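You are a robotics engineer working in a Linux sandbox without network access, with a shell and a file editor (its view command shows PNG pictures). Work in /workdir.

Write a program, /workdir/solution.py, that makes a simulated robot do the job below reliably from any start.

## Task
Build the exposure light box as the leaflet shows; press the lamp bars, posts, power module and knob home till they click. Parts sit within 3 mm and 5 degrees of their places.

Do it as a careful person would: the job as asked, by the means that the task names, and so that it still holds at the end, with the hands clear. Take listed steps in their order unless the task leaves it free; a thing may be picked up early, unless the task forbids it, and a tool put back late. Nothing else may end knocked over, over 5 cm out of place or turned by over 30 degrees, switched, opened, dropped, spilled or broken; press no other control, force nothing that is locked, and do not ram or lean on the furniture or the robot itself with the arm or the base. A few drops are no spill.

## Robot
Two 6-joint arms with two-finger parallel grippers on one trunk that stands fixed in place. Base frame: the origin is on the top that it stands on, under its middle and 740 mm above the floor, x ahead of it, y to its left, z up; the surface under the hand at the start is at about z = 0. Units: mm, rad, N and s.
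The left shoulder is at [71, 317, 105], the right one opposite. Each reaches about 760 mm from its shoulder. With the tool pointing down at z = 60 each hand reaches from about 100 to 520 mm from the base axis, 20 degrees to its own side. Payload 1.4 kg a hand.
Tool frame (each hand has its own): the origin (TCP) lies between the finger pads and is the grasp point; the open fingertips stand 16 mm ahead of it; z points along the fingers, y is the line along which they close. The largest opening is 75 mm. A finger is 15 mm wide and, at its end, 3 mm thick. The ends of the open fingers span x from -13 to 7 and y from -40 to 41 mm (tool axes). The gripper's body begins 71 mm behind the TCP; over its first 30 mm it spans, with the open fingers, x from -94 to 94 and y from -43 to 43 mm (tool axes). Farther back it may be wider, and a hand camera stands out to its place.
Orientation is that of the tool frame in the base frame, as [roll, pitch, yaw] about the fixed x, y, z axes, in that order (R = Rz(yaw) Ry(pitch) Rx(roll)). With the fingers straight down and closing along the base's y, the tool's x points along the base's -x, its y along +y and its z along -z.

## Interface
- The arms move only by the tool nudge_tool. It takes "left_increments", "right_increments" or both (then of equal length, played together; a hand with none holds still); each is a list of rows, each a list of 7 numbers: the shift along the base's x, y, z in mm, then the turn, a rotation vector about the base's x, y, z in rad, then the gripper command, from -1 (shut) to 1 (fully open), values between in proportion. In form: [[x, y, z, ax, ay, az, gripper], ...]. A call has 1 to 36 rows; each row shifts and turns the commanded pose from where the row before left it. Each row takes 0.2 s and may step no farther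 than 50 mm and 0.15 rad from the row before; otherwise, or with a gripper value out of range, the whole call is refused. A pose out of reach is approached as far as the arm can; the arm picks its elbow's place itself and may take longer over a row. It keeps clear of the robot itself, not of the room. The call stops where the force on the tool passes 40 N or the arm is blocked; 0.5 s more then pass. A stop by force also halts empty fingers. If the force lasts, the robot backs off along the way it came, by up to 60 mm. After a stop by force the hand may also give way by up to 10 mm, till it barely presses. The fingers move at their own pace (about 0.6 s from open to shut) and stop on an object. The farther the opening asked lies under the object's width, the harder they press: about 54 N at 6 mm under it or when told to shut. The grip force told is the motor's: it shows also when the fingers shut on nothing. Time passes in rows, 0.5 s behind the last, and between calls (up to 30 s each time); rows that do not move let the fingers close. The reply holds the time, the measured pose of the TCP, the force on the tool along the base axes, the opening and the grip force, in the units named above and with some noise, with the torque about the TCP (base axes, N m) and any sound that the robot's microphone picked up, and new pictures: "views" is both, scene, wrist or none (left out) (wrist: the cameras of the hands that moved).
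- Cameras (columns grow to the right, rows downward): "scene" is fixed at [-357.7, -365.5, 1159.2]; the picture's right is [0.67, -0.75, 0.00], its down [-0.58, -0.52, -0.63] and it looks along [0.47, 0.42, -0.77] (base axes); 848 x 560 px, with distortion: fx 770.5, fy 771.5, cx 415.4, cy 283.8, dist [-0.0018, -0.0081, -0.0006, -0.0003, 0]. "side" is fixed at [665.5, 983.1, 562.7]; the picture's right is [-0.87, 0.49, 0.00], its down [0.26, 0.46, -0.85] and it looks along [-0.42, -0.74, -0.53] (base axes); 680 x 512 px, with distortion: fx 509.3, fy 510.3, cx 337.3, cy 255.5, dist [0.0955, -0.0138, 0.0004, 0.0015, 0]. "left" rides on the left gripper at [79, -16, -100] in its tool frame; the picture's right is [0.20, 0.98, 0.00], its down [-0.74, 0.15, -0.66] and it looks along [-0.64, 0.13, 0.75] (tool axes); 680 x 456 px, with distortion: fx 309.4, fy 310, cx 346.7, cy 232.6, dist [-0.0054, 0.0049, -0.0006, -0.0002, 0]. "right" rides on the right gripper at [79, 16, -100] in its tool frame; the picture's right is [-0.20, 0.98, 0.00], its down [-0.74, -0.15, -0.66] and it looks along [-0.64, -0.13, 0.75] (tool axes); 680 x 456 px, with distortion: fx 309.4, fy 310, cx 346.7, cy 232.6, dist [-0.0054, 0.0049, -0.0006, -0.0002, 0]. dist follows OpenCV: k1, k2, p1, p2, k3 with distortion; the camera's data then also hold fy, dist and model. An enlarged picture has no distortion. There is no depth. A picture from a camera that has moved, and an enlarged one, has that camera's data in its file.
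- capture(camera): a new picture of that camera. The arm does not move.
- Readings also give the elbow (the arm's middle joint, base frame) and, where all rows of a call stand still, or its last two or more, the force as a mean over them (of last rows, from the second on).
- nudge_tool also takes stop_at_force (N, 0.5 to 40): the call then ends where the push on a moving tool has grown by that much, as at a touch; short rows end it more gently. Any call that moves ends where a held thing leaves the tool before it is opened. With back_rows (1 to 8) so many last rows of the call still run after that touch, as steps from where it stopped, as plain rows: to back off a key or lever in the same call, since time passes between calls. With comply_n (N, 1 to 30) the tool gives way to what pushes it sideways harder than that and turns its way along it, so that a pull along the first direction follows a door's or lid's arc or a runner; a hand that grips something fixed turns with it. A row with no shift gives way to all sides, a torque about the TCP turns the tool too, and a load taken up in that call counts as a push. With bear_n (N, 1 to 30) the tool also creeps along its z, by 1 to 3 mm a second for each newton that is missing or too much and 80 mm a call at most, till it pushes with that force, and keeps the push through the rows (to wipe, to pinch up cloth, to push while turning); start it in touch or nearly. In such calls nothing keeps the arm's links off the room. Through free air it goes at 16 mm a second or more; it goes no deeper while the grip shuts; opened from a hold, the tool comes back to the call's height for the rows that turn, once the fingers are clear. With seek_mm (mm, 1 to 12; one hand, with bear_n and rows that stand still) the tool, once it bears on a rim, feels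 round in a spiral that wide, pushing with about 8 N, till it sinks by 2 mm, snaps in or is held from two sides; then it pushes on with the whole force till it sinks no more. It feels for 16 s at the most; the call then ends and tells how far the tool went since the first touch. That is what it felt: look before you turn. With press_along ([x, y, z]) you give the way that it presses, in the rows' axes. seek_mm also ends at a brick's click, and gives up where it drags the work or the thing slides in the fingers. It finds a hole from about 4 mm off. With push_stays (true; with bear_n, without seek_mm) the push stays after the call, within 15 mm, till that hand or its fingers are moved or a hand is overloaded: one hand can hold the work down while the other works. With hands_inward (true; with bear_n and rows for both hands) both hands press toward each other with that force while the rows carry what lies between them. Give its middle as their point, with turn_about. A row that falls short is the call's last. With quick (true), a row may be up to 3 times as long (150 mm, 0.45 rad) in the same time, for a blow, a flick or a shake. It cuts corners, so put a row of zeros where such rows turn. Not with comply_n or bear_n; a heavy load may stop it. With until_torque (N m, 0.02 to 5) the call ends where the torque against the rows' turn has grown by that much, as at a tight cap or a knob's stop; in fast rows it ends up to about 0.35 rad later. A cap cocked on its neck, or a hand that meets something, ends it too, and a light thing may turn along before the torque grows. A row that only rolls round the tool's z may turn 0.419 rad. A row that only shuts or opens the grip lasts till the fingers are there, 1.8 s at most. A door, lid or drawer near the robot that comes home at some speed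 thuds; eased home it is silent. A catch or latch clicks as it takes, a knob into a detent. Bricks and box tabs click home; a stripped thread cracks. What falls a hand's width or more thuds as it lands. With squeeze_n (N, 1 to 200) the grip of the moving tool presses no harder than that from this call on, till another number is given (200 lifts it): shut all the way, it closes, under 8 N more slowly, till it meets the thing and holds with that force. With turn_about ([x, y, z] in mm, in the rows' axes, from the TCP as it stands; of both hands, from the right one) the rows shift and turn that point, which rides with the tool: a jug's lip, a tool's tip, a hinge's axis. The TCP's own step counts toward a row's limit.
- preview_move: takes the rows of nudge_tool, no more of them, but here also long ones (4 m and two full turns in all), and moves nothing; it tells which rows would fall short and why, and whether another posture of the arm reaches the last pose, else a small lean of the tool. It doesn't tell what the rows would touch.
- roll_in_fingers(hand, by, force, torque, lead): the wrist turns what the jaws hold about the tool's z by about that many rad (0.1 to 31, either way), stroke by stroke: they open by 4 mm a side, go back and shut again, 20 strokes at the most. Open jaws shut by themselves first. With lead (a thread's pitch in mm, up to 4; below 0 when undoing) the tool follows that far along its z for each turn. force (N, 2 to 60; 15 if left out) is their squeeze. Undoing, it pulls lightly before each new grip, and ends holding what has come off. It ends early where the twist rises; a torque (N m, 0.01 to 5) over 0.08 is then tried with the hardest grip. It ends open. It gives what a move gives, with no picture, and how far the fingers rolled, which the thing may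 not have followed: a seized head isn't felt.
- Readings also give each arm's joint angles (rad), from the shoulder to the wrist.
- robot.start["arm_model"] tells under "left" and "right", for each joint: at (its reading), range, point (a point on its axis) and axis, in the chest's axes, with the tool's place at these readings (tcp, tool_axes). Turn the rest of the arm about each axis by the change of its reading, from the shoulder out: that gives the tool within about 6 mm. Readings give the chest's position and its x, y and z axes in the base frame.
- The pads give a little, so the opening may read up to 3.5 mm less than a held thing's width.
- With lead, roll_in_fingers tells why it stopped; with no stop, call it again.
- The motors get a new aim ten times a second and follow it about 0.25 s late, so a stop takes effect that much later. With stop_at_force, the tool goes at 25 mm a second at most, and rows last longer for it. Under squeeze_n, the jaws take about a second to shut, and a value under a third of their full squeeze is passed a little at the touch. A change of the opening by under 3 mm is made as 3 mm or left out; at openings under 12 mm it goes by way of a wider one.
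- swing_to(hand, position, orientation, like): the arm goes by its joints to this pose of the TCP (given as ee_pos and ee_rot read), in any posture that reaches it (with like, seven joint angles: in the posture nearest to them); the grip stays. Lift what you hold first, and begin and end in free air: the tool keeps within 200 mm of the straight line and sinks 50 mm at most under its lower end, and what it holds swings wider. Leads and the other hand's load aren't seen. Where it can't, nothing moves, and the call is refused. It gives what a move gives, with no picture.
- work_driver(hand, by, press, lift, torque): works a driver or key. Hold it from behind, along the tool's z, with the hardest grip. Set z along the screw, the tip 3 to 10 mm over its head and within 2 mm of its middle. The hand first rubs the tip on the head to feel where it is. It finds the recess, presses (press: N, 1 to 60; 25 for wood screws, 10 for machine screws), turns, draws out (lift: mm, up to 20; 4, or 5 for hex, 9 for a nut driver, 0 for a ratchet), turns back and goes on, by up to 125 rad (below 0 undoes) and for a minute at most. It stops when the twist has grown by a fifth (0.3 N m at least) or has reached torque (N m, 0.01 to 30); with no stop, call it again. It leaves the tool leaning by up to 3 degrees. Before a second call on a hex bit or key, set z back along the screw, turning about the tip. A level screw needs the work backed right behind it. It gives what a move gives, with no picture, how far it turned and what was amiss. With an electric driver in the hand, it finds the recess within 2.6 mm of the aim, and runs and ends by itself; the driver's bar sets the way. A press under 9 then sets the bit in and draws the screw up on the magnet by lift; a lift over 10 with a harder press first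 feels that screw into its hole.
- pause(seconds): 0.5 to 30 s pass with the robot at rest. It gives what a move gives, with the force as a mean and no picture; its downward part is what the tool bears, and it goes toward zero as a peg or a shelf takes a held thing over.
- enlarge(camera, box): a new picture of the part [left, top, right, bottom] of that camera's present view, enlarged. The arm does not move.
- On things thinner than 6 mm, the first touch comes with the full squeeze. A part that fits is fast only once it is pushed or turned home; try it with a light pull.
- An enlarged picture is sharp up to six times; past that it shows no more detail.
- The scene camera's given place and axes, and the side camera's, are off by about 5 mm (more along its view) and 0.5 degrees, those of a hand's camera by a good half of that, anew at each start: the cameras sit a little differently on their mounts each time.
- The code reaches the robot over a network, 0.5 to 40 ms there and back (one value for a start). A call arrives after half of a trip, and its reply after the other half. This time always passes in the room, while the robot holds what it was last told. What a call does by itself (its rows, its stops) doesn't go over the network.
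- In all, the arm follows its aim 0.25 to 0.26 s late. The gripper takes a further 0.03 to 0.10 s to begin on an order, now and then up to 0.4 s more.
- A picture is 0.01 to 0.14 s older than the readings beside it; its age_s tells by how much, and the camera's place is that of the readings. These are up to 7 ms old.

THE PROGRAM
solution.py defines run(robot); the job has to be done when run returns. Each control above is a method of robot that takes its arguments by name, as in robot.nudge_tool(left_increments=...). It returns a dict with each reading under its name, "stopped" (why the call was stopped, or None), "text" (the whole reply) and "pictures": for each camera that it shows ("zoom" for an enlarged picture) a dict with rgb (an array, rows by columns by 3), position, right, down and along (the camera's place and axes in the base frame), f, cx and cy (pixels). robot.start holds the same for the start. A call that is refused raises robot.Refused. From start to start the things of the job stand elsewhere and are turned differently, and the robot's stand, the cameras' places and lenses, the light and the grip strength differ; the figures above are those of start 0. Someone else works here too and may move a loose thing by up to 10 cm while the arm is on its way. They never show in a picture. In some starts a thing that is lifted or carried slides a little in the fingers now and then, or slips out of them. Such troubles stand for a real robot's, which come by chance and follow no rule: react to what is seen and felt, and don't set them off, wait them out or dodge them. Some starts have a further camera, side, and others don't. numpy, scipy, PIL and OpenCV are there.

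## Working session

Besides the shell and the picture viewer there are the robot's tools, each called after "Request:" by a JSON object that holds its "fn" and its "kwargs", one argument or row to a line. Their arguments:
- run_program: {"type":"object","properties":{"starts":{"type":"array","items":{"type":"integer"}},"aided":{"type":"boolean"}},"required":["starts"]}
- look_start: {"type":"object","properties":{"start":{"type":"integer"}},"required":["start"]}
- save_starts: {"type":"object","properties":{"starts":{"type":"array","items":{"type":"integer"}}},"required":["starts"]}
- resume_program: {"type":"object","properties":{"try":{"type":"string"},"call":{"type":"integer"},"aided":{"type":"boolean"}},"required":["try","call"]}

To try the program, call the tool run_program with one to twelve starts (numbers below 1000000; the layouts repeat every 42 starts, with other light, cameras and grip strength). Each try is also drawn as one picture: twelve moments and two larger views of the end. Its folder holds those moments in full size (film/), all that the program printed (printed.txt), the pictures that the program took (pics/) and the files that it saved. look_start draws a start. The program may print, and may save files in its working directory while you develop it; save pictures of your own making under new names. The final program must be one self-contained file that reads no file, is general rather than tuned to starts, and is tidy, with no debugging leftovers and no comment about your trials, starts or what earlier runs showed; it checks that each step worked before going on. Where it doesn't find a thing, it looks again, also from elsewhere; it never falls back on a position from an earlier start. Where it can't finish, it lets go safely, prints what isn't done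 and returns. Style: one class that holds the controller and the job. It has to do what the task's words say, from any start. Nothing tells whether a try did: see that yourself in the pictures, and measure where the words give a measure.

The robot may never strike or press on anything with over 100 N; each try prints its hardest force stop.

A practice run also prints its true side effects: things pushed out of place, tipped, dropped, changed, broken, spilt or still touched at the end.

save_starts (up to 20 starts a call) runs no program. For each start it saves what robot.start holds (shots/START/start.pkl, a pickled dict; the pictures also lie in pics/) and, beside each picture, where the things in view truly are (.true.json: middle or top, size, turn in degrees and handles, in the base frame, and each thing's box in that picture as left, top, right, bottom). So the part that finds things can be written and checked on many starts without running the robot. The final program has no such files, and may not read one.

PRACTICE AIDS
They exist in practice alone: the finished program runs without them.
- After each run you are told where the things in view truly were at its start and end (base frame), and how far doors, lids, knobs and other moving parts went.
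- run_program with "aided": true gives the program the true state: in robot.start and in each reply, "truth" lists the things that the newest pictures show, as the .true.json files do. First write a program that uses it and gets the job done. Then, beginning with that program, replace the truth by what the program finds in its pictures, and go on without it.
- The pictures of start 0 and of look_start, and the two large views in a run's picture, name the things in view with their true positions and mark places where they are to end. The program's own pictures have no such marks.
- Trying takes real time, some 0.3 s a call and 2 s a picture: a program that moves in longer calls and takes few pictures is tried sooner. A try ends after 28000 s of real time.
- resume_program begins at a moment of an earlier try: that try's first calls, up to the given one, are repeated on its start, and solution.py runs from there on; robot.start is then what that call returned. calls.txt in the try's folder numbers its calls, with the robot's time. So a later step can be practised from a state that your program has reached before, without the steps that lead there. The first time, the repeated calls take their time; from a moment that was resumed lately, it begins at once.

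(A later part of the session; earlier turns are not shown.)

```bash
cd /workdir && grep -n -i "mishap" runs/042_start85/trace.txt; sed -n 1,200p runs/042_start85/trace.txt | cut -c1-220
```

```text
64:[141 t261] MISHAP RuntimeError(the lamp bar does not go into its seat)
83:[204 t340] MISHAP RuntimeError(the lamp bar does not go into its seat)
103:[275 t423] MISHAP RuntimeError(the lamp bar does not go into its seat)
[1 t0] plate scene 0.95 [460.95 248.34   2.14] -102.17
[5 t13] sight left 0.95 [ -7.53 -15.1  -20.6   -3.87  -0.27   1.47] [-0.27 -0.31 -0.21  1.21 -0.02 -1.55]
[7 t21] sight left 0.99 [-3.92  1.46  3.62 -0.01  0.22  0.02] [-0.43  0.26 -0.59  1.43  0.54  1.76]
[9 t25] sight left 0.95 [ 2.08  0.57 -1.03 -0.32  0.01 -0.  ] [ 0.62 -0.31  0.25  1.41 -0.6   1.05]
[11 t29] sight left 0.99 [ 0.87 -0.92 -1.09 -0.4   0.04 -0.01] [-0.44 -0.45  0.49  0.93  0.82  1.02]
[13 t36] sight left 0.97 [-1.07 -0.88 -0.9  -0.12  0.17  0.27] [ 0.37 -0.48  0.75  1.21 -0.71 -1.23]
[15 t40] sight left 0.94 [ 0.03  0.45  0.01  0.09 -0.09  0.19] [-0.81 -0.17  0.43  0.79  0.71 -1.23]
[17 t45] sight left 0.97 [ 0.08 -0.17 -0.57 -0.02 -0.09 -0.14] [ 0.1  -0.44  0.53  0.67 -0.09  1.61]
[19 t52] sight left 0.99 [ 0.12 -0.59 -1.73  0.07 -0.06  0.01] [ 0.67  0.43 -0.37  1.38 -0.7  -1.77]
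[19 t52] left [-0.   -0.15  0.71 -4.08 -0.94  1.02] [-0.    0.02 -0.01  0.1  -0.1   0.25] [-0.68  1.67 -0.44] [0.01 0.01 0.04] [-5.73  1.91  1.38] [ 0.11 -0.53 -0.2 ]
[22 t61] sight right 0.97 [  1.28   5.48 -15.81   0.13  -1.71   1.8 ] [ 0.74  0.21 -0.24  1.34  0.47  1.25]
[24 t68] sight right 0.97 [-9.15  7.68  8.67  0.38  0.81 -0.78] [ 0.77  0.33 -0.42  0.74 -0.12 -1.42]
[26 t75] sight right 0.99 [-1.78  1.83  3.77 -0.04  0.22 -0.2 ] [ 0.62  0.35 -0.51  0.42  0.86  1.69]
[28 t77] sight right 0.99 [ 0.25  2.02 -1.04 -0.05  0.14  0.01] [ 1.11  0.12 -0.06  0.39 -0.06  1.44]
[30 t84] sight right 0.98 [ 2.09  5.12 -0.86  0.42 -0.31 -0.25] [ 1.25 -0.63  0.86  1.01 -0.77 -1.6 ]
[32 t88] sight right 0.98 [ 0.66  1.76 -0.25  0.06 -0.05 -0.16] [ 0.32  0.26 -0.25  0.25  0.63 -1.78]
[34 t92] sight right 0.99 [-0.36  0.41  0.15  0.09 -0.09  0.04] [ 1.11  0.2  -0.7   1.35 -0.67 -0.68]
[36 t95] sight right 0.99 [-0.28  0.03 -0.38  0.01  0.06 -0.02] [ 1.13 -0.11  0.01  0.4  -0.72 -1.8 ]
[36 t95] right [-0.    0.3  -0.5  -1.62  1.73  1.54] [ 0.    0.03 -0.02  0.39  0.47  0.09] [ 1.39 -0.33 -3.33] [-0.28  0.09  0.07] [-10.3   -4.71  -0.18] [-0.24 -0.64 -0.78]
[37 t101] stand [array([-0.    3.32  1.38]) array([-0.   -3.32 -0.18])]
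[40 t103] scene 1.0 [ 9.39 -3.43 -1.48  0.3   0.01 -0.42]
[43 t107] side 0.96 [ 3.34  1.24 -2.53  0.13 -0.41  0.17]
[49 t107] scan left 0.06 0.34 1.0
[52 t113] scan right 0.05 0.27 1.0
[55 t121] scan right 0.04 0.21 1.0
[57 t125] scan left 0.04 0.17 1.0
[60 t135] scan left 0.02 0.13 1.0
[62 t142] scan left 0.02 0.1 1.0
[62 t142] found pressure lid 0.83 0.83 855.27 [255.04  25.02   8.02] [-0. -0.  1.]
[62 t142] found glass top 0.88 0.91 1136.63 [-353.15   44.43    9.31] [-0.  0.  1.]
[62 t142] found timer knob 0.9 0.99 101.76 [-173.19 -224.93    8.91] [-0.02  0.02  1.  ]
[62 t142] found power module 0.92 0.9 681.18 [ -54.92 -194.94    9.29] [ 0.   -0.01  1.  ]
[62 t142] found lamp bar 0.92 0.82 584.67 [ 361.96 -254.15    5.5 ] [0.06 0.14 0.99]
[62 t142] found lamp bar 0.9 0.88 585.02 [250.17 -77.58   9.25] [0.   0.02 1.  ]
[62 t142] found lamp bar 0.91 0.89 487.63 [ 249.91 -165.49    9.15] [-0.    0.02  1.  ]
[62 t142] found lamp bar 0.7 0.65 540.03 [431.01 -50.79   9.16] [-0. -0.  1.]
[62 t142] rack 0.84 0.94 [-290.39 -161.45    9.55]
[62 t142] rack 0.79 0.84 [394.8  -94.69   8.93]
[62 t142] CP
[62 t142] plan lamp bar 3.4 [(left [250.0 -165.0 9.0] 10 8.1 [0 0 0]) (left [0.0 54.0 33.0] 10 3.2 0.0)]
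[66 t170] inspect lamp bar [126 22 31 43] 0.9 0.87 [(scene 205 0.93 [0 0 -0.0]) (left 220 0.91 [0.0 -0.2 1.2]) (side 155 0.83 [0.3 0.2 0.1])] moved [-0.2 -0.5 0 -1.1 0 -0.0] true ([-0.3 -0.3 0.2] 0.3 0)
[66 t170] CP
[66 t170] plan lamp bar 3.42 [(left [250.0 -166.0 9.0] 10 8.4 [0 0 0]) (left [0.0 54.0 33.0] 10 3.2 0.0)]
[74 t179] sight 0.88 0.88 [(side 269 0.88 [0.4 0.3 -0.1]) (left 231 0.84 [-0.9 0.9 1.3]) (scene 168 0.96 [0 0 -0.0])] reg [(scene [-0.2 0.2 0.3] 59) (side [0.1 0 -0.0] 4) (left [0.0 0 0.0] 0)] moved [-0.2 0.1 0.1 0.2 0 0
[76 t182] at grasp [0.19 0.97 1.19]
[77 t185] shut 14.8 [-1.8 2.3 0.7 -0.2 0 -0.1]
[83 t189] hold 14.8 [0.82 0.82 0.82] 0.87 [(side 237 0.75 [0.1 0.1 0.0]) (scene 115 0.94 [0 -0.1 -0.1]) (left 123 0.85 [-1.1 0.4 1.5])] reg [(scene [-0.1 0.1 0.2] 42) (side [0.1 0 0.0] 24) (left [0.0 0 0.0] 0)] moved [1.
[83 t189] CP
[83 t189] plan lamp bar 2.5 [(left [0.0 54.0 33.0] 10 3.8 1.4)]
[90 t199] hold 14.8 [0.88] 0.83 [(side 213 0.72 [0.2 0 0.0]) (scene 132 0.97 [-0.1 0 0.0]) (left 117 0.97 [0.0 -0.2 -0.1]) (right 131 0.97 [0 0 0.1])] reg [(scene [0.1 0.1 -0.2] 222) (side [-0.2 0.1 -0.1] 214) (left [-0.
[97 t203] hold 14.8 [0.87] 0.84 [(side 212 0.73 [0.1 0 0.0]) (scene 133 0.97 [-0.1 0 0.0]) (right 129 0.94 [0 0 0.1]) (left 119 0.97 [0.1 -0.1 -0.0])] reg [(scene [0.3 0.2 -0.4] 231) (side [-0.1 0.1 0.0] 194) (left [-1.4
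[99 t207] land 0 [0.2 0.2 -2.1 0.1 0.2 -0.3] 1.86 [1.  0.3 2.2]
[102 t212] land 1 [-0.6 0.2 -2.0 0 0.1 -0.2] 1.85 [ 2.6 -1.4  0.4]
[105 t217] land 2 [-0.4 0.3 -1.9 0.1 0 -0.1] 1.91 [ 1.  -0.7  2.3]
[108 t222] land 3 [-0.2 0.1 -1.9 0.2 0.3 -0.0] 1.47 [ 2.  -0.9  2.6]
[116 t227] hold 14.8 [0.86] 0.84 [(side 214 0.72 [0.1 0 0.0]) (scene 142 0.94 [-0.1 0 0.0]) (right 131 0.93 [0 0 0.1]) (left 123 0.93 [0.1 -0.1 0.0])] reg [(scene [0.3 0.2 -0.4] 232) (side [-0.1 0.1 0.0] 188) (left [-1.6
[118 t231] land 4 [0.9 -0.5 -1.7 0.2 0 -0.2] 1.59 [ 0.1 -0.2  0.4]
[121 t236] land 5 [0.2 0.5 -1.9 0.1 -0.1 0.1] 1.78 [ 0.8 -0.1  1.6]
[124 t241] land 6 [-1.1 1.6 1.3 0.8 0 -0.0] -1.5 [-0.6 -0.3 -0.6]
[127 t246] land 7 [0.1 0.2 -2.0 -0.1 0 -0.1] 1.98 [ 2.1 -0.3  1.7]
[135 t251] hold 14.8 [0.87] 0.83 [(side 213 0.74 [0.2 0 0.0]) (scene 133 0.96 [-0.1 0 0.0]) (right 130 0.94 [0 0 0.1]) (left 122 0.94 [0.1 -0.1 0.0])] reg [(scene [0.3 0.2 -0.4] 233) (side [-0.2 0.1 -0.0] 191) (left [-1.
[137 t255] land 8 [-0.4 0.2 -1.7 0.2 -0.1 -0.1] 1.59 [-0.3 -0.8  0.5]
[140 t260] land 9 [-0.4 0.4 -2.3 0 0.1 -0.1] 2.12 [ 2.  -1.6  3.4]
[141 t261] MISHAP RuntimeError(the lamp bar does not go into its seat)
[146 t265] box scene 223.14 [-0.1 -0.1 0 0.0 0 0.0]
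[146 t265] box side 183.5 [0 0 0 0 0 -0.0]
[146 t265] CP
[146 t265] plan lamp bar 2.86 [(left [0.0 54.0 33.0] 10 3.3 1.4)]
[153 t276] hold 14.8 [0.85] 0.84 [(side 197 0.71 [0.1 0 0.0]) (right 118 0.97 [0 0 -0.0]) (left 123 0.92 [-0.1 -0.1 0.1]) (scene 75 0.94 [0 0 -0.0])] reg [(scene [0.1 0.1 -0.2] 219) (side [-0.2 0.1 -0.1] 188) (left [-0.9
[160 t281] hold 14.8 [0.82 0.82 0.82] 0.86 [(side 196 0.68 [0.1 0 0.1]) (left 124 0.84 [0 0 0.2]) (right 119 0.96 [0.0 0 -0.0]) (scene 78 0.93 [-0.1 0 -0.0])] reg [(scene [0.2 0.2 -0.3] 230) (side [-0.1 0.1 -0.0] 190) (l
[162 t285] land 0 [0.1 0.7 -2.1 0.4 -0.1 0.0] 1.81 [2.9 0.1 1.6]
[165 t290] land 1 [0.2 0.7 -2.1 0.3 -0.2 -0.0] 1.81 [ 1.4 -0.2  1.3]
[168 t295] land 2 [-0.7 0.9 -2.2 0.6 0.4 0.1] 1.64 [ 2.8 -0.6  0.6]
[171 t300] land 3 [0.7 -0.9 -0.8 0.5 0.1 0.1] 0.59 [1.7 0.6 1.9]
[179 t305] hold 14.8 [0.82 0.82 0.82] 0.86 [(side 197 0.69 [0.1 0 0.1]) (right 120 0.95 [0.0 0 -0.0]) (left 124 0.84 [0 0 0.2]) (scene 81 0.92 [-0.1 0 0.0])] reg [(scene [0.2 0.2 -0.3] 229) (side [-0.1 0 -0.0] 192) (left
[181 t309] land 4 [0.2 0.8 -2.2 0.5 0 0.0] 2.09 [ 1.4 -1.3  0.8]
[184 t314] land 5 [-0.5 -0.5 -1.2 0.6 0 0.1] 1.09 [ 1.8 -0.2  1.6]
[187 t319] land 6 [0.1 -0.8 -0.8 0.4 0 -0.1] 0.69 [-1.7 -0.4  0.2]
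[190 t324] land 7 [1.3 -0.8 -1.1 0.3 -0.1 0.0] 0.88 [1.3 0.5 1.9]
[198 t329] hold 14.8 [0.83 0.83 0.83] 0.86 [(side 196 0.69 [0.1 0 0.0]) (left 127 0.84 [0 0 0.2]) (right 121 0.96 [0.0 0 0.0]) (scene 85 0.93 [0 0 0.0])] reg [(scene [0.2 0.2 -0.3] 227) (side [-0.1 0 -0.0] 163) (left [-1
[200 t333] land 8 [-0.6 0.6 -2.1 0.2 0.1 0.1] 1.94 [ 1.1 -0.7  0.6]
[203 t338] land 9 [-1.7 1.1 -1.1 0.6 0.4 -0.2] 0.48 [ 2.5 -0.5  1.2]
[204 t340] MISHAP RuntimeError(the lamp bar does not go into its seat)
[209 t344] box scene 225.67 [-0.1 -0.1 0 0 0 0.0]
[209 t344] box side 177.88 [0 0 0 0 0 -0.0]
[209 t344] CP
[209 t344] plan lamp bar 3.91 [(left [0.0 54.0 33.0] 10 4.8 1.4)]
[217 t356] hold 14.8 [0.86] 0.82 [(side 214 0.71 [0.2 0 0.1]) (scene 133 0.96 [-0.1 0 0.0]) (left 117 0.9 [0.1 -0.1 -0.1]) (right 117 0.97 [0 -0.1 0.1])] reg [(scene [0 0.1 -0.1] 219) (side [-0.2 0.1 -0.1] 212) (left [0.
[224 t361] hold 14.8 [0.87] 0.83 [(side 212 0.74 [0.2 0 0.1]) (scene 130 0.96 [-0.1 0 0.0]) (left 114 0.97 [0.1 -0.1 -0.0]) (right 112 0.94 [0 0 0.1])] reg [(scene [0.3 0.2 -0.4] 231) (side [-0.1 0 0.0] 177) (left [-1.3 
[231 t366] hold 14.8 [0.85] 0.83 [(side 213 0.72 [0.1 0 0.0]) (scene 141 0.95 [-0.1 0 0.0]) (left 118 0.93 [0.1 -0.1 0.0]) (right 118 0.91 [0 0 0.1])] reg [(scene [0.3 0.2 -0.4] 232) (side [-0.1 0.1 -0.0] 174) (left [-1.
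[233 t370] land 0 [-0.7 0.2 -1.8 0.2 0.1 0.2] 1.69 [ 1.5 -1.9  1.2]
[236 t374] land 1 [-0.1 0.4 -1.9 0.1 -0.1 -0.1] 1.7 [ 1.7 -1.7  1.2]
[239 t379] land 2 [-0.1 0.2 -2.2 0 -0.1 -0.1] 2.05 [1.3 0.2 0.9]
[242 t384] land 3 [-0.6 1.2 -1.6 0.2 0.1 0.1] 1.47 [-0.3  0.1  0.3]
[250 t389] hold 14.8 [0.88] 0.83 [(side 214 0.74 [0.2 0 0.1]) (scene 131 0.97 [-0.1 0 0.0]) (left 114 0.96 [0.1 -0.1 -0.1]) (right 117 0.95 [0 0 0.1])] reg [(scene [0.2 0.2 -0.4] 229) (side [-0.1 0.1 -0.0] 191) (left [-1
[252 t393] land 4 [0.3 0.9 -0.7 0.3 -0.1 -0.0] 0.49 [ 1.  -0.4 -1. ]
[255 t398] land 5 [0.5 -0.1 -1.6 0.3 0 -0.2] 1.56 [1.2 0.1 1. ]
[258 t403] land 6 [0.9 0.2 -1.8 0.5 0 -0.2] 1.68 [ 1.  -0.1  1.3]
[261 t408] land 7 [0.7 -1.3 -0.2 0.2 -0.1 -0.1] 0.05 [ 0.  -0.9  2.5]
[269 t413] hold 14.8 [0.86] 0.83 [(side 213 0.73 [0.1 0 0.0]) (scene 142 0.94 [-0.1 0 0.0]) (left 118 0.94 [0.1 -0.1 0.1]) (right 113 0.94 [0.0 0 0.1])] reg [(scene [0.3 0.2 -0.4] 232) (side [0.0 0 0.1] 192) (left [-1.4 
[271 t417] land 8 [-0.2 -2.0 0 0.6 0.1 0.1] -0.13 [ 0.3 -0.6  0.9]
[274 t422] land 9 [-0.2 0.5 -1.9 0.2 0 -0.2] 1.79 [0.4 0.3 1. ]
[275 t423] MISHAP RuntimeError(the lamp bar does not go into its seat)
[280 t427] box scene 224.33 [-0.1 -0.1 0 0.0 0 0.0]
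[280 t427] box side 182.28 [0 0 0 0.0 0 -0.0]
[280 t427] CP
[280 t427] plan lamp bar 4.36 [(left [0.0 54.0 33.0] 11 3.3 1.4)]
[280 t427] lay aside 0 [ 186.89 -284.55    0.  ] [0. 0. 1.]
[287 t442] CP
[287 t442] plan lamp bar 3.97 [(left [187.0 -285.0 0.0] 30 6.5 [0 0 0]) (left [0.0 54.0 33.0] 30 1.5 0.0)]
[291 t451] inspect lamp bar [91 7 24 18] 0.92 0.88 [(left 231 0.93 [-0.3 -0.2 0.3]) (scene 126 0.9 [0.0 0 -0.1]) (side 36 0.93 [-0.2 0.1 0.3])] moved [-1.6 0.5 -0.1 -2.0 0.3 -0.1] true ([0.6 -0.3 -0.1] -0.4 0)
[291 t451] CP
[291 t451] plan lamp bar 3.98 [(left [185.0 -284.0 -0.0] 30 6.0 [0 0 0]) (left [0.0 54.0 33.0] 30 1.5 0.0)]
[299 t459] sight 0.85 0.82 [(left 215 0.83 [-0.2 0.1 0.6]) (scene 50 0.84 [0 0 0.0]) (side 36 0.96 [0.1 0.2 0.0])] reg [(scene [0.0 0.1 0.0] 19) (side [0.0 0 0.0] 0) (left [0.0 0 -0.1] 3)] moved [-0.1 0.1 0.2 0.7 -0.3 -0
[301 t463] at grasp [-0.14  0.78 -0.04]
[302 t464] shut 15.4 [-1.1 0 -0.1 -0.1 0 0.2]
[308 t469] hold 15.4 [0.91] 0.84 [(left 114 0.93 [0.0 -0.2 0.9]) (side 48 0.94 [0.1 0 -0.1]) (scene 12 0.64 [-0.1 0 0.0])] reg [(scene [0.0 0.1 0.1] 16) (side [0.0 0 -0.0] 16) (left [0.3 0 -0.2] 8)] moved [0.2 -0.3 0.1 0
[308 t469] CP
[308 t469] plan lamp bar 2.38 [(left [0.0 54.0 33.0] 30 1.3 0.0)]
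[315 t482] hold 15.2 [0.79 0.81 0.81] 0.81 [(side 131 0.64 [0.1 0 0.0]) (scene 107 0.94 [-0.1 0 0.1]) (left 122 0.93 [0.0 -0.1 -0.0]) (right 34 0.59 [0.1 0.1 0.1])] reg [(scene [0.0 0.1 -0.2] 214) (side [-0.2 0.1 -0.1] 2
[322 t487] hold 15.2 [0.8 0.8 0.8] 0.81 [(side 132 0.7 [0.0 0 0.0]) (left 113 0.9 [0.0 -0.1 -0.0]) (scene 104 0.93 [-0.1 0 0.1]) (right 29 0.53 [0 0 0.0])] reg [(scene [0.3 0.2 -0.4] 228) (side [0 0.1 0.0] 182) (left [-1
[324 t492] land 0 [-0.1 1.6 -3.4 0.3 0.2 0.0] 3.12 [-0.6 -0.1  1.8]
[325 t493] lowered [0.2 1.6 1.9 0 0.2 0.1] [-0.6  0.   2.3] 15.2
[326 t495]   press 8.0 [2.2 -0.7 -2.9 -0.3 -0.6 0.2] [ 0.  -1.   8.3] 
[327 t496]   press 12.0 [2.7 -1.2 -4.0 -0.7 -0.6 0.3] [-3.1  1.   9.3] snap
[337 t504] sight 0.95 0.82 [(side 158 0.95 [0.1 0 0.1]) (scene 134 0.95 [-0.1 0.1 0.0]) (right 120 0.92 [0.0 0 0.0]) (left 122 0.97 [0.1 -0.1 0.0])] reg [(scene [0.1 0.1 -0.2] 230) (side [0.0 0.1 0.0] 199) (left [0.5 -0.
[337 t504] SEATED lamp bar True [0.0 0.3 0.3 0.2 0 0.4]
[337 t504] CP
[337 t504] plan lamp bar 2.39 [(left [362.0 -254.0 6.0] 16 11.8 [0 0 0]) (left [0.0 18.0 33.0] 10 3.5 0.0)]
[341 t511] inspect lamp bar [170 32 41 49] 0.92 0.86 [(side 316 0.87 [0.2 0.2 -0.2]) (left 255 0.98 [-0.5 -1.3 1.2]) (scene 160 0.93 [-0.2 0.2 -0.1])] moved [-0.4 -0.1 0.1 0.2 0.1 -0.1] true ([-0.1 0.3 0.5] 0.1 9)
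[341 t511] CP
[341 t511] plan lamp bar 2.39 [(left [362.0 -254.0 6.0] 16 11.9 [0 0 0]) (left [0.0 18.0 33.0] 10 3.5 0.0)]
[349 t520] sight 0.91 0.88 [(side 284 0.85 [0.1 -0.1 -0.2]) (left 244 0.97 [0.4 1.1 1.0]) (scene 171 0.93 [-0.2 -0.1 -0.1])] reg [(scene [0 0.3 0.1] 5) (side [0.0 0 0.0] 0) (left [0.0 0 0.0] 0)] moved [0.1 0.3 0 -0.1 0 0
[351 t524] at grasp [-0.06 -0.8   0.47]
[352 t526] shut 14.8 [0.1 0.8 0.2 0 0 -0.0]
[358 t530] hold 14.8 [0.89] 0.85 [(side 254 0.82 [0.2 -0.2 -0.0]) (left 172 0.97 [0.5 0.2 0.9]) (scene 149 0.94 [-0.4 0.1 -0.2])] reg [(scene [0.0 0 0.0] 0) (side [0.0 0 0.0] 0) (left [0.0 0 0.0] 0)] moved [-0.2 0.3 -0.1
[358 t530] CP
[358 t530] plan lamp bar 0.99 [(left [0.0 18.0 33.0] 10 3.7 0.0)]
[366 t544] hold 14.8 [0.88] 0.82 [(side 212 0.73 [0.1 0 0.1]) (right 161 0.93 [0.0 0 -0.0]) (left 175 0.96 [0.0 -0.1 -0.0]) (scene 149 0.94 [0 0 -0.0])] reg [(scene [0 0.1 -0.1] 245) (side [0.2 -0.1 0.2] 192) (left [-1.2
[373 t549] hold 14.8 [0.88] 0.83 [(side 212 0.73 [0.0 0 0.1]) (left 173 0.96 [0.0 -0.1 -0.0]) (right 151 0.96 [0.0 -0.1 -0.0]) (scene 146 0.95 [-0.1 0.1 -0.0])] reg [(scene [0.0 0.1 -0.1] 244) (side [0.4 -0.2 0.3] 183) (
[375 t553] land 0 [-0.5 0 -3.4 0.2 0 -0.1] 3.37 [ 0.2 -0.3  1.7]
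[376 t555] lowered [-0.5 -0.2 1.3 0 0.0 -0.2] [ 0.8 -0.2  2.9] 14.8
[377 t556]   press 8.0 [0.1 -0.1 -0.8 -0.1 0.1 -0.1] [ 0.5 -0.9  6.9] 
[378 t558]   press 12.0 [0.2 -0.3 -1.3 -0.2 0.1 -0.2] [-0.1  0.6 10.8] 
[379 t559]   press 16.0 [0.1 -0.2 -2.5 -0.4 0 -0.2] [-1.6  0.1 13.6] snap
[389 t568] sight 0.96 0.89 [(right 167 0.98 [0 0 -0.1]) (left 188 0.95 [0.1 -0.1 0.0]) (side 157 0.95 [0.0 0 0.0]) (scene 163 0.97 [-0.1 0.1 0.0])] reg [(scene [-0.1 0.1 0.0] 271) (side [0.8 -0.3 0.5] 246) (left [-0.8 -0
[389 t568] SEATED lamp bar True [0.0 0.2 0.2 0.2 0 -0.4]
[389 t568] CP
[389 t568] plan lamp bar 2.28 [(left [250.0 -78.0 9.0] 1 7.9 [0 0 0]) (left [0.0 -18.0 33.0] 0 2.8 0.0)]
[389 t568] travel: no clear way for the left arm
[394 t582] inspect lamp bar [126 30 38 36] 0.96 0.94 [(scene 204 0.98 [0 0 0.0]) (left 189 0.99 [0.6 0.3 0.8]) (side 111 0.87 [0.1 -0.1 0.0])] moved [-0.3 -0.2 -0.1 -0.5 0 -0.0] true ([-0.2 0 0.2] 0.2 0)
[394 t582] CP
[394 t582] plan lamp bar 2.3 [(left [250.0 -78.0 9.0] 0 7.9 [0 0 0]) (left [0.0 -18.0 33.0] 0 2.8 0.0)]
[402 t591] sight 0.89 0.89 [(left 243 0.87 [0 0.8 0.2]) (scene 169 0.96 [0 0 0.0]) (side 106 0.84 [0.1 -0.1 -0.0])] reg [(scene [-0.1 0.1 0.1] 127) (side [0.1 0.2 0.1] 20) (left [0.0 0 0.0] 0)] moved [0 0 0 -0.2 0 0.0] s
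[404 t595] at grasp [-1.18 -0.64  1.21]
[405 t597] shut 14.8 [-1.2 0.2 0.3 0.1 0.3 0.1]
[410 t601] hold 14.8 [0.94] 0.83 [(left 162 0.95 [0.3 0.9 -0.1]) (scene 133 0.94 [-0.1 0 0.1])] reg [(scene [0 0.1 0.1] 70) (left [0.0 0 0.0] 0)] moved [0.7 -0.5 0.2 -0.2 -0.1 0.1] sd [1.7 0.5 1.2 0.4 0.2 0.1] true ([-0.
[410 t601] CP
[410 t601] plan lamp bar 0.9 [(left [0.0 -18.0 33.0] 0 2.6 0.0)]
[417 t611] hold 14.8 [0.86] 0.86 [(side 209 0.71 [0.1 0 0.1]) (right 152 0.94 [0 0.1 -0.1]) (scene 153 0.96 [0 0 0.0]) (left 161 0.89 [0.0 -0.1 -0.0])] reg [(scene [-0.3 0 0.3] 259) (side [0.9 -0.4 0.6] 236) (left [-0.7 
[424 t616] hold 14.8 [0.86] 0.87 [(side 208 0.74 [0 -0.1 0.0]) (right 150 0.93 [0 0 -0.0]) (left 161 0.88 [0.0 0 -0.0]) (scene 153 0.94 [0 0 0.0])] reg [(scene [-0.2 0 0.2] 244) (side [1.1 -0.5 0.8] 235) (left [-1.1 0.3 
[426 t621] land 0 [0.3 0.7 -3.7 0 0.1 -0.0] 3.65 [-0.3 -0.2  1.3]
[427 t622] lowered [0.3 0.8 1.1 0.1 0.1 0.0] [ 0.5 -0.7  4.3] 14.8
[428 t624]   press 8.0 [0.9 -0.7 -0.8 0 -0.3 -0.0] [-0.5 -0.1  7.9] 
[429 t625]   press 12.0 [1.3 -0.7 -1.1 -0.3 -0.3 -0.1] [-0.2 -0.3 10.8] 
[430 t627]   press 16.0 [1.3 -0.9 -1.4 -0.3 -0.4 0.0] [-0.4 -0.3 14.5] 
[431 t628]   press 20.0 [1.5 -1.2 -2.4 -0.5 -0.5 0.0] [ 0.6 -1.3 18.7] snap
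[441 t636] sight 0.95 0.9 [(right 178 0.89 [0.0 0 -0.0]) (side 155 0.96 [0 0 0.0]) (left 174 0.98 [0.0 0 -0.0]) (scene 155 0.97 [0 0.1 0.0])] reg [(scene [-0.2 0.1 0.1] 281) (side [1.0 -0.4 0.7] 297) (left [-0.1 0.5 -0.5
[441 t636] SEATED lamp bar True [0 0.2 0.1 0.2 0 0.1]
[441 t636] CP
[441 t636] plan lamp bar 7.6 [(left [431.0 -51.0 9.0] 33 0.7 [0 0 0]) (left [0.0 -54.0 33.0] 32 2.3 0.0)]
[443 t640] inspect lamp bar [15 8 5 7] 0.93 0.65 [(scene 61 0.95 [-0.1 0 0.0])] moved [-0.1 0.1 0 0.2 -0.1 0.3] true ([0.6 -0.2 0.2] 0.8 0)
[443 t640] CP
[443 t640] plan lamp bar 7.53 [(left [431.0 -51.0 9.0] 33 0.8 [0 0 0]) (left [0.0 -54.0 33.0] 32 2.3 0.0)]
[444 t643] travel: no clear way for the left arm
[451 t660] sight 0.95 0.58 [(left 192 0.95 [0.0 0.3 1.0]) (scene 95 0.96 [-0.1 -0.1 -0.1])] reg [(scene [0.0 0 0.0] 0) (left [0.0 0 0.0] 0)] moved [-0.2 0 0.3 -0.2 -0.2 -0.3] sd [1.3 1.0 1.0 0.2 0.4 0.3] true ([0.3 -0.2 
[453 t664] at grasp [0.09 1.37 1.88]
[454 t666] shut 14.8 [-0.8 1.8 2.6 0.2 0.1 0.1]
[460 t670] hold 14.8 [0.88] 0.69 [(scene 165 0.83 [-0.2 -0.1 -0.1]) (left 90 0.97 [-0.3 0.3 1.2]) (side 29 0.88 [0.3 0 -0.3])] reg [(scene [0.0 0 0.0] 0) (side [0.0 0 0.0] 0) (left [0.0 0 0.0] 0)] moved [0.6 -2.0 -2.4 -0
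[460 t670] CP
[460 t670] plan lamp bar 1.04 [(left [0.0 -54.0 33.0] 33 4.3 0.0)]
[467 t682] hold 14.8 [0.86] 0.85 [(scene 224 0.97 [0 0 -0.0]) (side 214 0.68 [0.0 0 0.0]) (right 182 0.92 [0.0 0 0.1]) (left 93 0.88 [0.1 -0.1 -0.0])] reg [(scene [-0.7 -0.1 0.8] 366) (side [0.9 -0.4 0.6] 200) (left [-1.
[474 t687] hold 14.8 [0.88] 0.85 [(scene 223 0.96 [0 0 -0.0]) (side 215 0.76 [0.1 0 0.0]) (right 177 0.94 [0 0 0.1]) (left 94 0.88 [0.1 -0.1 -0.0])] reg [(scene [-0.8 -0.1 0.8] 365) (side [0.9 -0.3 0.6] 186) (left [-1.0 
[476 t692] land 0 [-0.2 0 -3.5 -0.2 0.1 0.2] 3.26 [1.  0.  1.5]
[477 t693] lowered [-0.2 0.1 1.3 -0.1 0 -0.2] [ 0.5 -0.3  1.6] 14.8
[478 t694]   press 8.0 [0.4 -0.2 -0.8 -0.2 -0.2 -0.1] [-0.4 -0.4  6.7] 
[479 t696]   press 12.0 [1.4 -0.1 -2.0 -0.1 -0.1 -0.0] [ 0.2 -0.4  9.5] 
[480 t697]   press 16.0 [1.6 -0.1 -2.2 -0.5 -0.1 0.1] [-2.   0.3 13.3] 
[481 t699]   press 20.0 [1.7 -0.4 -2.5 -0.4 -0.3 0.1] [ 0.4 -1.5 18.7] 
[482 t700]   press 24.0 [1.6 -0.3 -2.9 -0.5 -0.3 0.2] [-0.9 -0.5 21.1] 
[483 t702]   press 28.0 [1.7 -2.0 -4.0 -0.7 -0.2 0.1] [-0.7  1.7 25.3] 
[484 t704]   press 32.0 [1.4 -3.0 -7.4 -1.3 -0.1 0.2] [-0.8 -1.1 28.5] 
[485 t705]   press 36.0 [1.6 -3.2 -7.7 -1.5 -0.2 0.2] [-0.1  0.1 31.2] 
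[495 t714] sight 0.96 0.86 [(left 168 0.98 [0.0 -0.1 -0.0]) (scene 186 0.98 [0 0.1 -0.0]) (right 177 0.94 [0.0 0 0.0]) (side 159 0.96 [0.0 0 0.1])] reg [(scene [-0.6 0 0.6] 375) (side [0.9 -0.3 0.7] 256) (left [-0.1 -1.4
[495 t714] SEATED lamp bar False [-0.1 0.2 1.4 0.3 0 -0.1]
[501 t729] poke left 1.84 [ -0.07 -53.89  53.35] [ -0.  -0. -11.] [0.4 0 1.9 -0.1 -0.1 0.0] 5.23
[502 t730]   press 8.0 [1.3 -0.4 -0.3 -0.3 -0.3 -0.0] [-0.2  0.5  7.2] 
[503 t732]   press 12.0 [0.9 -0.9 -0.7 -0.2 -0.3 0.1] [ 0.3  0.2 12.1] 
[504 t734]   press 16.0 [1.5 -1.4 -1.1 -0.5 -0.3 0.1] [ 0.9 -0.1 16.4] 
[505 t735]   press 20.0 [1.4 -2.2 -2.2 -0.5 -0.4 0.1] [-0.1 -0.6 19.1] snap
```

```bash
cd /workdir && grep -n "bite" src/*.py | cut -c1-200; grep -E "^\[(90|97|116|135|153|160|224|231|315|322|337|373|424|474) " runs/042_start85/trace.txt | sed -E 's/\[\(.*moved/moved/' | cut -c1-260
```

```text
src/c_kit.py:207:def kind(name, form, hull, seats, entry, grasps, clicks=True, bite=2.2, turns=2, rests=(1, 2, 3), tilts=(), skew=1.0,
src/c_kit.py:211:    entry: how far it goes into its seat; bite: how much of that shows that it fits; turns: its symmetry;
src/c_kit.py:222:    return Record(name=name, form=form, seats=[flat(*s) for s in seats], entry=entry, bite=bite, clicks=clicks,
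src/c_kit.py:240:                    clicks=False, bite=4, tilts=(2, 4, 7, 10, 13, 16, 20), stands=False)
src/c_kit.py:263:             clicks=False, bite=5, rests=(), skew=0, floats=True, heavy=True),
src/c_kit.py:267:             clicks=False, bite=5, rests=(), tilts=(2, 4, 7), floats=True),
src/r_fit.py:28:            scatter, depth = self.random.normal(size=2) * 0.1 * attempt, sort.bite + 3
src/r_fit.py:29:            aim = shifted(stop.pose, np.r_[scatter - sort.bite * stop.pose[:2, 2], 0])
src/r_fit.py:42:            if sunk() > sort.bite:
[90 t199] hold 14.8 [0.88] 0.83 moved [-0.2 0.2 -0.1 -0.3 -0.1 -0.0] sd [0.1 0.1 0.1 0.2 0.1 0.1] true ([0.7 -0.1 -0.2] 0.3 3)
[97 t203] hold 14.8 [0.87] 0.84 moved [0.5 -0.6 0.5 0.2 0 0.0] sd [0.1 0.1 0.1 0.2 0.1 0.1] true ([0.1 0.7 0.1] 0.3 2)
[116 t227] hold 14.8 [0.86] 0.84 moved [0.2 -0.3 0.1 0 -0.1 0.1] sd [0.1 0.1 0.1 0.2 0.1 0.1] true ([0.1 0.8 0.4] 0.4 2)
[135 t251] hold 14.8 [0.87] 0.83 moved [-0.2 0.3 0 0 0 0.0] sd [0.1 0.1 0.1 0.2 0.1 0.1] true ([0.1 0.4 -0.1] 0.3 2)
[153 t276] hold 14.8 [0.85] 0.84 moved [2.4 1.2 -1.7 -0.1 -0.2 -0.0] sd [0.1 0.1 0.1 0.2 0.1 0.1] true ([0.2 0.1 0.6] 0.3 3)
[160 t281] hold 14.8 [0.82 0.82 0.82] 0.86 moved [0.1 -0.3 0.1 0 0 0.1] sd [0.1 0.1 0.1 0.2 0.1 0.1] true ([0.0 0.1 0.5] 0.4 2)
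[224 t361] hold 14.8 [0.87] 0.83 moved [1.8 -0.5 1.0 0.2 -0.1 -0.3] sd [0.1 0.1 0.1 0.2 0.1 0.1] true ([0 0.5 0.2] 0 2)
[231 t366] hold 14.8 [0.85] 0.83 moved [0.2 -0.4 -0.2 0 0.1 0.0] sd [0.1 0.1 0.1 0.2 0.1 0.1] true ([0.5 0.4 0.5] 0.3 2)
[315 t482] hold 15.2 [0.79 0.81 0.81] 0.81 moved [0.8 -0.6 -0.5 0.2 0 -0.1] sd [0.2 0.1 0.1 0.3 0.1 0.1] true ([0.0 0.7 -0.1] 0.2 1)
[322 t487] hold 15.2 [0.8 0.8 0.8] 0.81 moved [0.0 1.3 -0.9 0 0.1 -0.1] sd [0.2 0.1 0.1 0.3 0.1 0.1] true ([0.5 0.7 -0.0] 0 2)
[337 t504] sight 0.95 0.82 moved [0.0 0.3 0.3 0.2 0 0.4] sd [0.1 0.1 0.1 0.4 0.1 0.1] true ([0.0 0.3 0.3] -0.3 0)
[337 t504] SEATED lamp bar True [0.0 0.3 0.3 0.2 0 0.4]
[337 t504] CP
[337 t504] plan lamp bar 2.39 [(left [362.0 -254.0 6.0] 16 11.8 [0 0 0]) (left [0.0 18.0 33.0] 10 3.5 0.0)]
[373 t549] hold 14.8 [0.88] 0.83 moved [0.0 0.2 -0.2 0 -0.1 0.0] sd [0.1 0.1 0.1 0.2 0.1 0.1] true ([-0.2 0.1 -0.0] 0.1 0)
[424 t616] hold 14.8 [0.86] 0.87 moved [0.4 0.2 -0.2 -0.1 -0.1 -0.0] sd [0.1 0.1 0.1 0.2 0.1 0.1] true ([0 0.4 -0.1] 0 0)
[474 t687] hold 14.8 [0.88] 0.85 moved [-0.1 -0.1 -0.2 0.1 -0.1 0.1] sd [0.1 0.1 0.1 0.2 0.1 0.1] true ([0.1 0.2 0.1] 0.5 1)
```

```bash
cd /workdir && cat t87.py; cat rec.py | head -120
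```

```text
import glob,re,numpy as np,collections
z=[];first=collections.defaultdict(list);n=collections.defaultdict(list)
for f in sorted(glob.glob('runs/03[5-7]*/trace.txt')+glob.glob('runs/04*/trace.txt')):
    name='';k=0
    for l in open(f):
        m=re.search(r'plan (\w+ \w+) \S+ \[\((\w+)',l)
        if m: name=m[1]
        m=re.search(r'at grasp \[(.*?)\]',l)
        if m: z.append(np.array(m[1].split(),float))
        m=re.search(r'land (\d+) \[(.*?)\] (\S+)',l)
        if m:
            k+=1
            if m[1]=='0': first[name].append(np.array(m[2].split(),float)[:2])
        if 'SEATED' in l: n[name].append(k); k=0
z=np.array(z); print(len(z),z.mean(0),np.histogram(z[:,2],[-9,-1,0,1,2,2.5,3,4,5,7,99])[0])
for k,v in first.items(): print(k,len(v),np.median(v,0).round(2),np.std(v,0).round(2),np.bincount(np.minimum(n[k],10))[1:])


# ---- development recorder
import pickle as _pickle, time as _time, traceback as _tb
_R=None
np.set_printoptions(precision=2,suppress=True,linewidth=220)
_tf=open('trace.txt','w')
import re as _re
def trace(*a):
    print(_re.sub(r'np.(?:float|int)64\((.*?)\)',r'\1',f'[{_R.n-1} t{_R.t:.0f}] '+' '.join(str(round(float(v),2) if isinstance(v,(float,np.floating)) else v) for v in a)).replace(', ',' ').replace("'",'').replace('-0.0 ','0 ').replace(' 0.0 ',' 0 '),file=_tf,flush=True)
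class _Rec:
    def __init__(s, robot):
        s.r=robot; s.start=robot.start; s.Refused=robot.Refused; s.n=0; s.t=0; s.truth=None; s.seen={}; s.f=open('log.pkl','wb'); s.put('start',{},robot.start,0)
    def put(s,name,kw,r,dt):
        if isinstance(r,dict):
            s.t=r.get('t',s.t); s.truth=r.get('truth') or s.truth; s.last=r; s.seen.update({(t['name'],*t['centre']):t for t in s.truth or []})
            r=dict(r); r['pictures']={k:dict(p,rgb=cv2.imencode('.jpg',np.ascontiguousarray(p['rgb'][...,::-1]),[1,97,cv2.IMWRITE_JPEG_SAMPLING_FACTOR,cv2.IMWRITE_JPEG_SAMPLING_FACTOR_444])[1]) for k,p in (r.get('pictures') or {}).items()}
        _pickle.dump((s.n,name,kw,r,dt),s.f); s.f.flush(); s.n+=1
    def __getattr__(s,name):
        def call(**kw):
            t=_time.time(); r=getattr(s.r,name)(**kw); s.put(name,kw,r,_time.time()-t); return r
        return call
_run=run
def run(robot):
    global _R
    _R=_Rec(robot); _run(_R)

def told(d): return (np.asarray(d)*[1,1,1,57.3,57.3,57.3]).round(1).tolist()
def off(b,sort,T):
    """estimate minus truth (middle xyz, yaw), and true tilt"""
    th=[t for t in (_R.truth or []) if t['name']==sort.name]
    if not th or not hasattr(b,'K'): return ''
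    mid=sort.middle.copy(); mid[2]=th[0]['size'][2]/2; c=carry(T,mid)
    t=min(th,key=lambda t:np.linalg.norm(c-carry(b.K,t['centre']))); n=360/len(sort.turns)
    return (c-carry(b.K,t['centre'])).round(1).tolist(), round(float((np.degrees(heading(T)-heading(b.K))-t['yaw']+n/2)%n-n/2),1), t['tilt']
def tie_truth(b):
    A=[];B=[]
    for t in _R.seen.values():
        c=carry(b.arms['left'].stand,t['centre']); P=[carry(p.pose,p.kind.middle) for p in b.parts if p.kind.name==t['name'] and p.pose is not None]
        p=min(P,key=lambda p:np.linalg.norm(p-c)) if P else c+99
        if np.linalg.norm(p-c)<26: A.append(t['centre'][0]+1j*t['centre'][1]); B.append(p[0]+1j*p[1])
    if len(A)>3:
        A,B=np.array(A),np.array(B); w=np.ones(len(A))
        for _ in range(8):
            a,c=np.average(A,weights=w),np.average(B,weights=w); y=np.angle((w*(B-c)*(A-a).conj()).sum()); o=c-a*np.exp(1j*y); w=1/(1+abs(A*np.exp(1j*y)+o-B)**2)
        b.K=flat(o.real,o.imag,0,y)
def checkpoint(b):
    d={k:v for k,v in vars(b).items() if k not in('robot','plate','kinds')}
    kinds=[p.kind for p in b.parts]
    for p in b.parts: p.kind=Record(name=p.kind.name)
    d['cameras']={k:Record(**{a:v for a,v in vars(c).items() if a not in('image','gx','gy')}) for k,c in b.cameras.items()}
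    import gzip
    _pickle.dump(d,gzip.open(f'state_{_R.n-1}.gz','wb',1)); trace('CP')
    for p,k in zip(b.parts,kinds): p.kind=k
def restore(robot,run,n):
    import gzip
    b=LightBoxBuilder.__new__(LightBoxBuilder); vars(b).update(_pickle.load(gzip.open(f'/workdir/runs/{run}/state_{n}.gz'))); b.robot=robot; _R.n=n+1
    b.plate,b.kinds=plate_shape(),kit_kinds()
    for p in b.parts: p.kind=next(k for k in b.kinds if k.name==p.kind.name)
    if 'sightings' in vars(b):
        for a in b.arms.values():
            own=[s for s in b.sightings if s.arm is a]; a.sightings=own[:-1]; read,a.read=a.read,own[-1].read; a.error=np.zeros(24)
            b.refit(a,own[-1].eye,np.zeros((6,6)),np.zeros(3)); a.read=read
        del b.sightings
    vars(b).setdefault('in_work',None); vars(b).setdefault('fixed',[k for k in b.cameras if k not in SIDE])
    for a in b.arms.values():
        vars(a).setdefault('setbacks',[]); vars(a).setdefault('astray',False); vars(a).setdefault('mishaps',0)
        if a.part and not hasattr(a,'grasp'): a.grasp=inv(a.hold)
        if a.part and not hasattr(a,'lie'): a.lie=a.hold; a.pinch=carry(inv(a.hold),PAD)*(1,0,1)
    for p in b.parts:
        vars(p).setdefault('last',None); vars(p).setdefault('studied',False)
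        if p.seat is not None and p.kind.clicks: p.pose[2,3]=p.seat[2,3]=p.kind.seats[0][2,3]
    return b
```

```bash
cd /workdir && diff -r src_bak14 src
```

```text
diff -r src_bak14/c_kit.py src/c_kit.py
185,186c185,186
< def grasps_on(hull, rests, box, axis, spots, weight=0.0, lean=np.pi, penalty=0.0):
<     """Ways to pinch a box of a part across one axis, with the pads' ends at the given spots."""
---
> def grasps_on(hull, rests, box, axis, spots, weight=0.0, lean=np.pi, penalty=0.0, step=10):
>     """Ways to pinch a box of a part across one axis, with the pads' ends at the given spots, leant step by step."""
192c192
<     for spot, angle, side in itertools.product(spots, np.radians(np.arange(-170, 181, 10)), (1, -1)):
---
>     for spot, angle, side in itertools.product(spots, np.radians(np.arange(step - 180, 181, step)), (1, -1)):
245a246
>               (bar, 1, spots((-60, -65, -70), 0, 14.5), 0.03, 1.0, 1.5, 2.5),
diff -r src_bak14/q_handle.py src/q_handle.py
69a70,71
>             if 2.5 < miss @ out < 5:
>                 self.straight(arm, shifted(T, trim - out * (miss @ out - 1)), 6, force=0)
diff -r src_bak14/r_fit.py src/r_fit.py
28c28,29
<             aim = shifted(stop.pose, np.r_[self.random.normal(size=2) * 0.1 * attempt, 0])
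---
>             scatter, depth = self.random.normal(size=2) * 0.1 * attempt, sort.bite + 3
>             aim = shifted(stop.pose, np.r_[scatter - sort.bite * stop.pose[:2, 2], 0])
31,32c32
<             self.straight(arm, shifted(T, -EZ * (sort.bite + 3)), 3, force=0)
<             trim += 0.3 * np.clip(aim[:3, 3] - part.pose[:3, 3], -2, 2) * (1, 1, 0)
---
>             self.straight(arm, shifted(T, -EZ * (depth if sort.clicks else depth + min(attempt + 1, 4))), 3, force=0)
33a34,37
>             if not sort.clicks:
>                 self.sight_hold(arm)
>                 trace('  seen', told(motion(stop.pose, part.pose)), sunk())
>             trim += (0.3 if sort.clicks else 0.45) * np.clip(aim[:3, 3] - part.pose[:3, 3], -2, 2) * (1, 1, 0)
38,40d41
<             elif not sort.clicks:
<                 self.sight_hold(arm)
<                 trace('  seen', told(motion(stop.pose, part.pose)), sunk())
```

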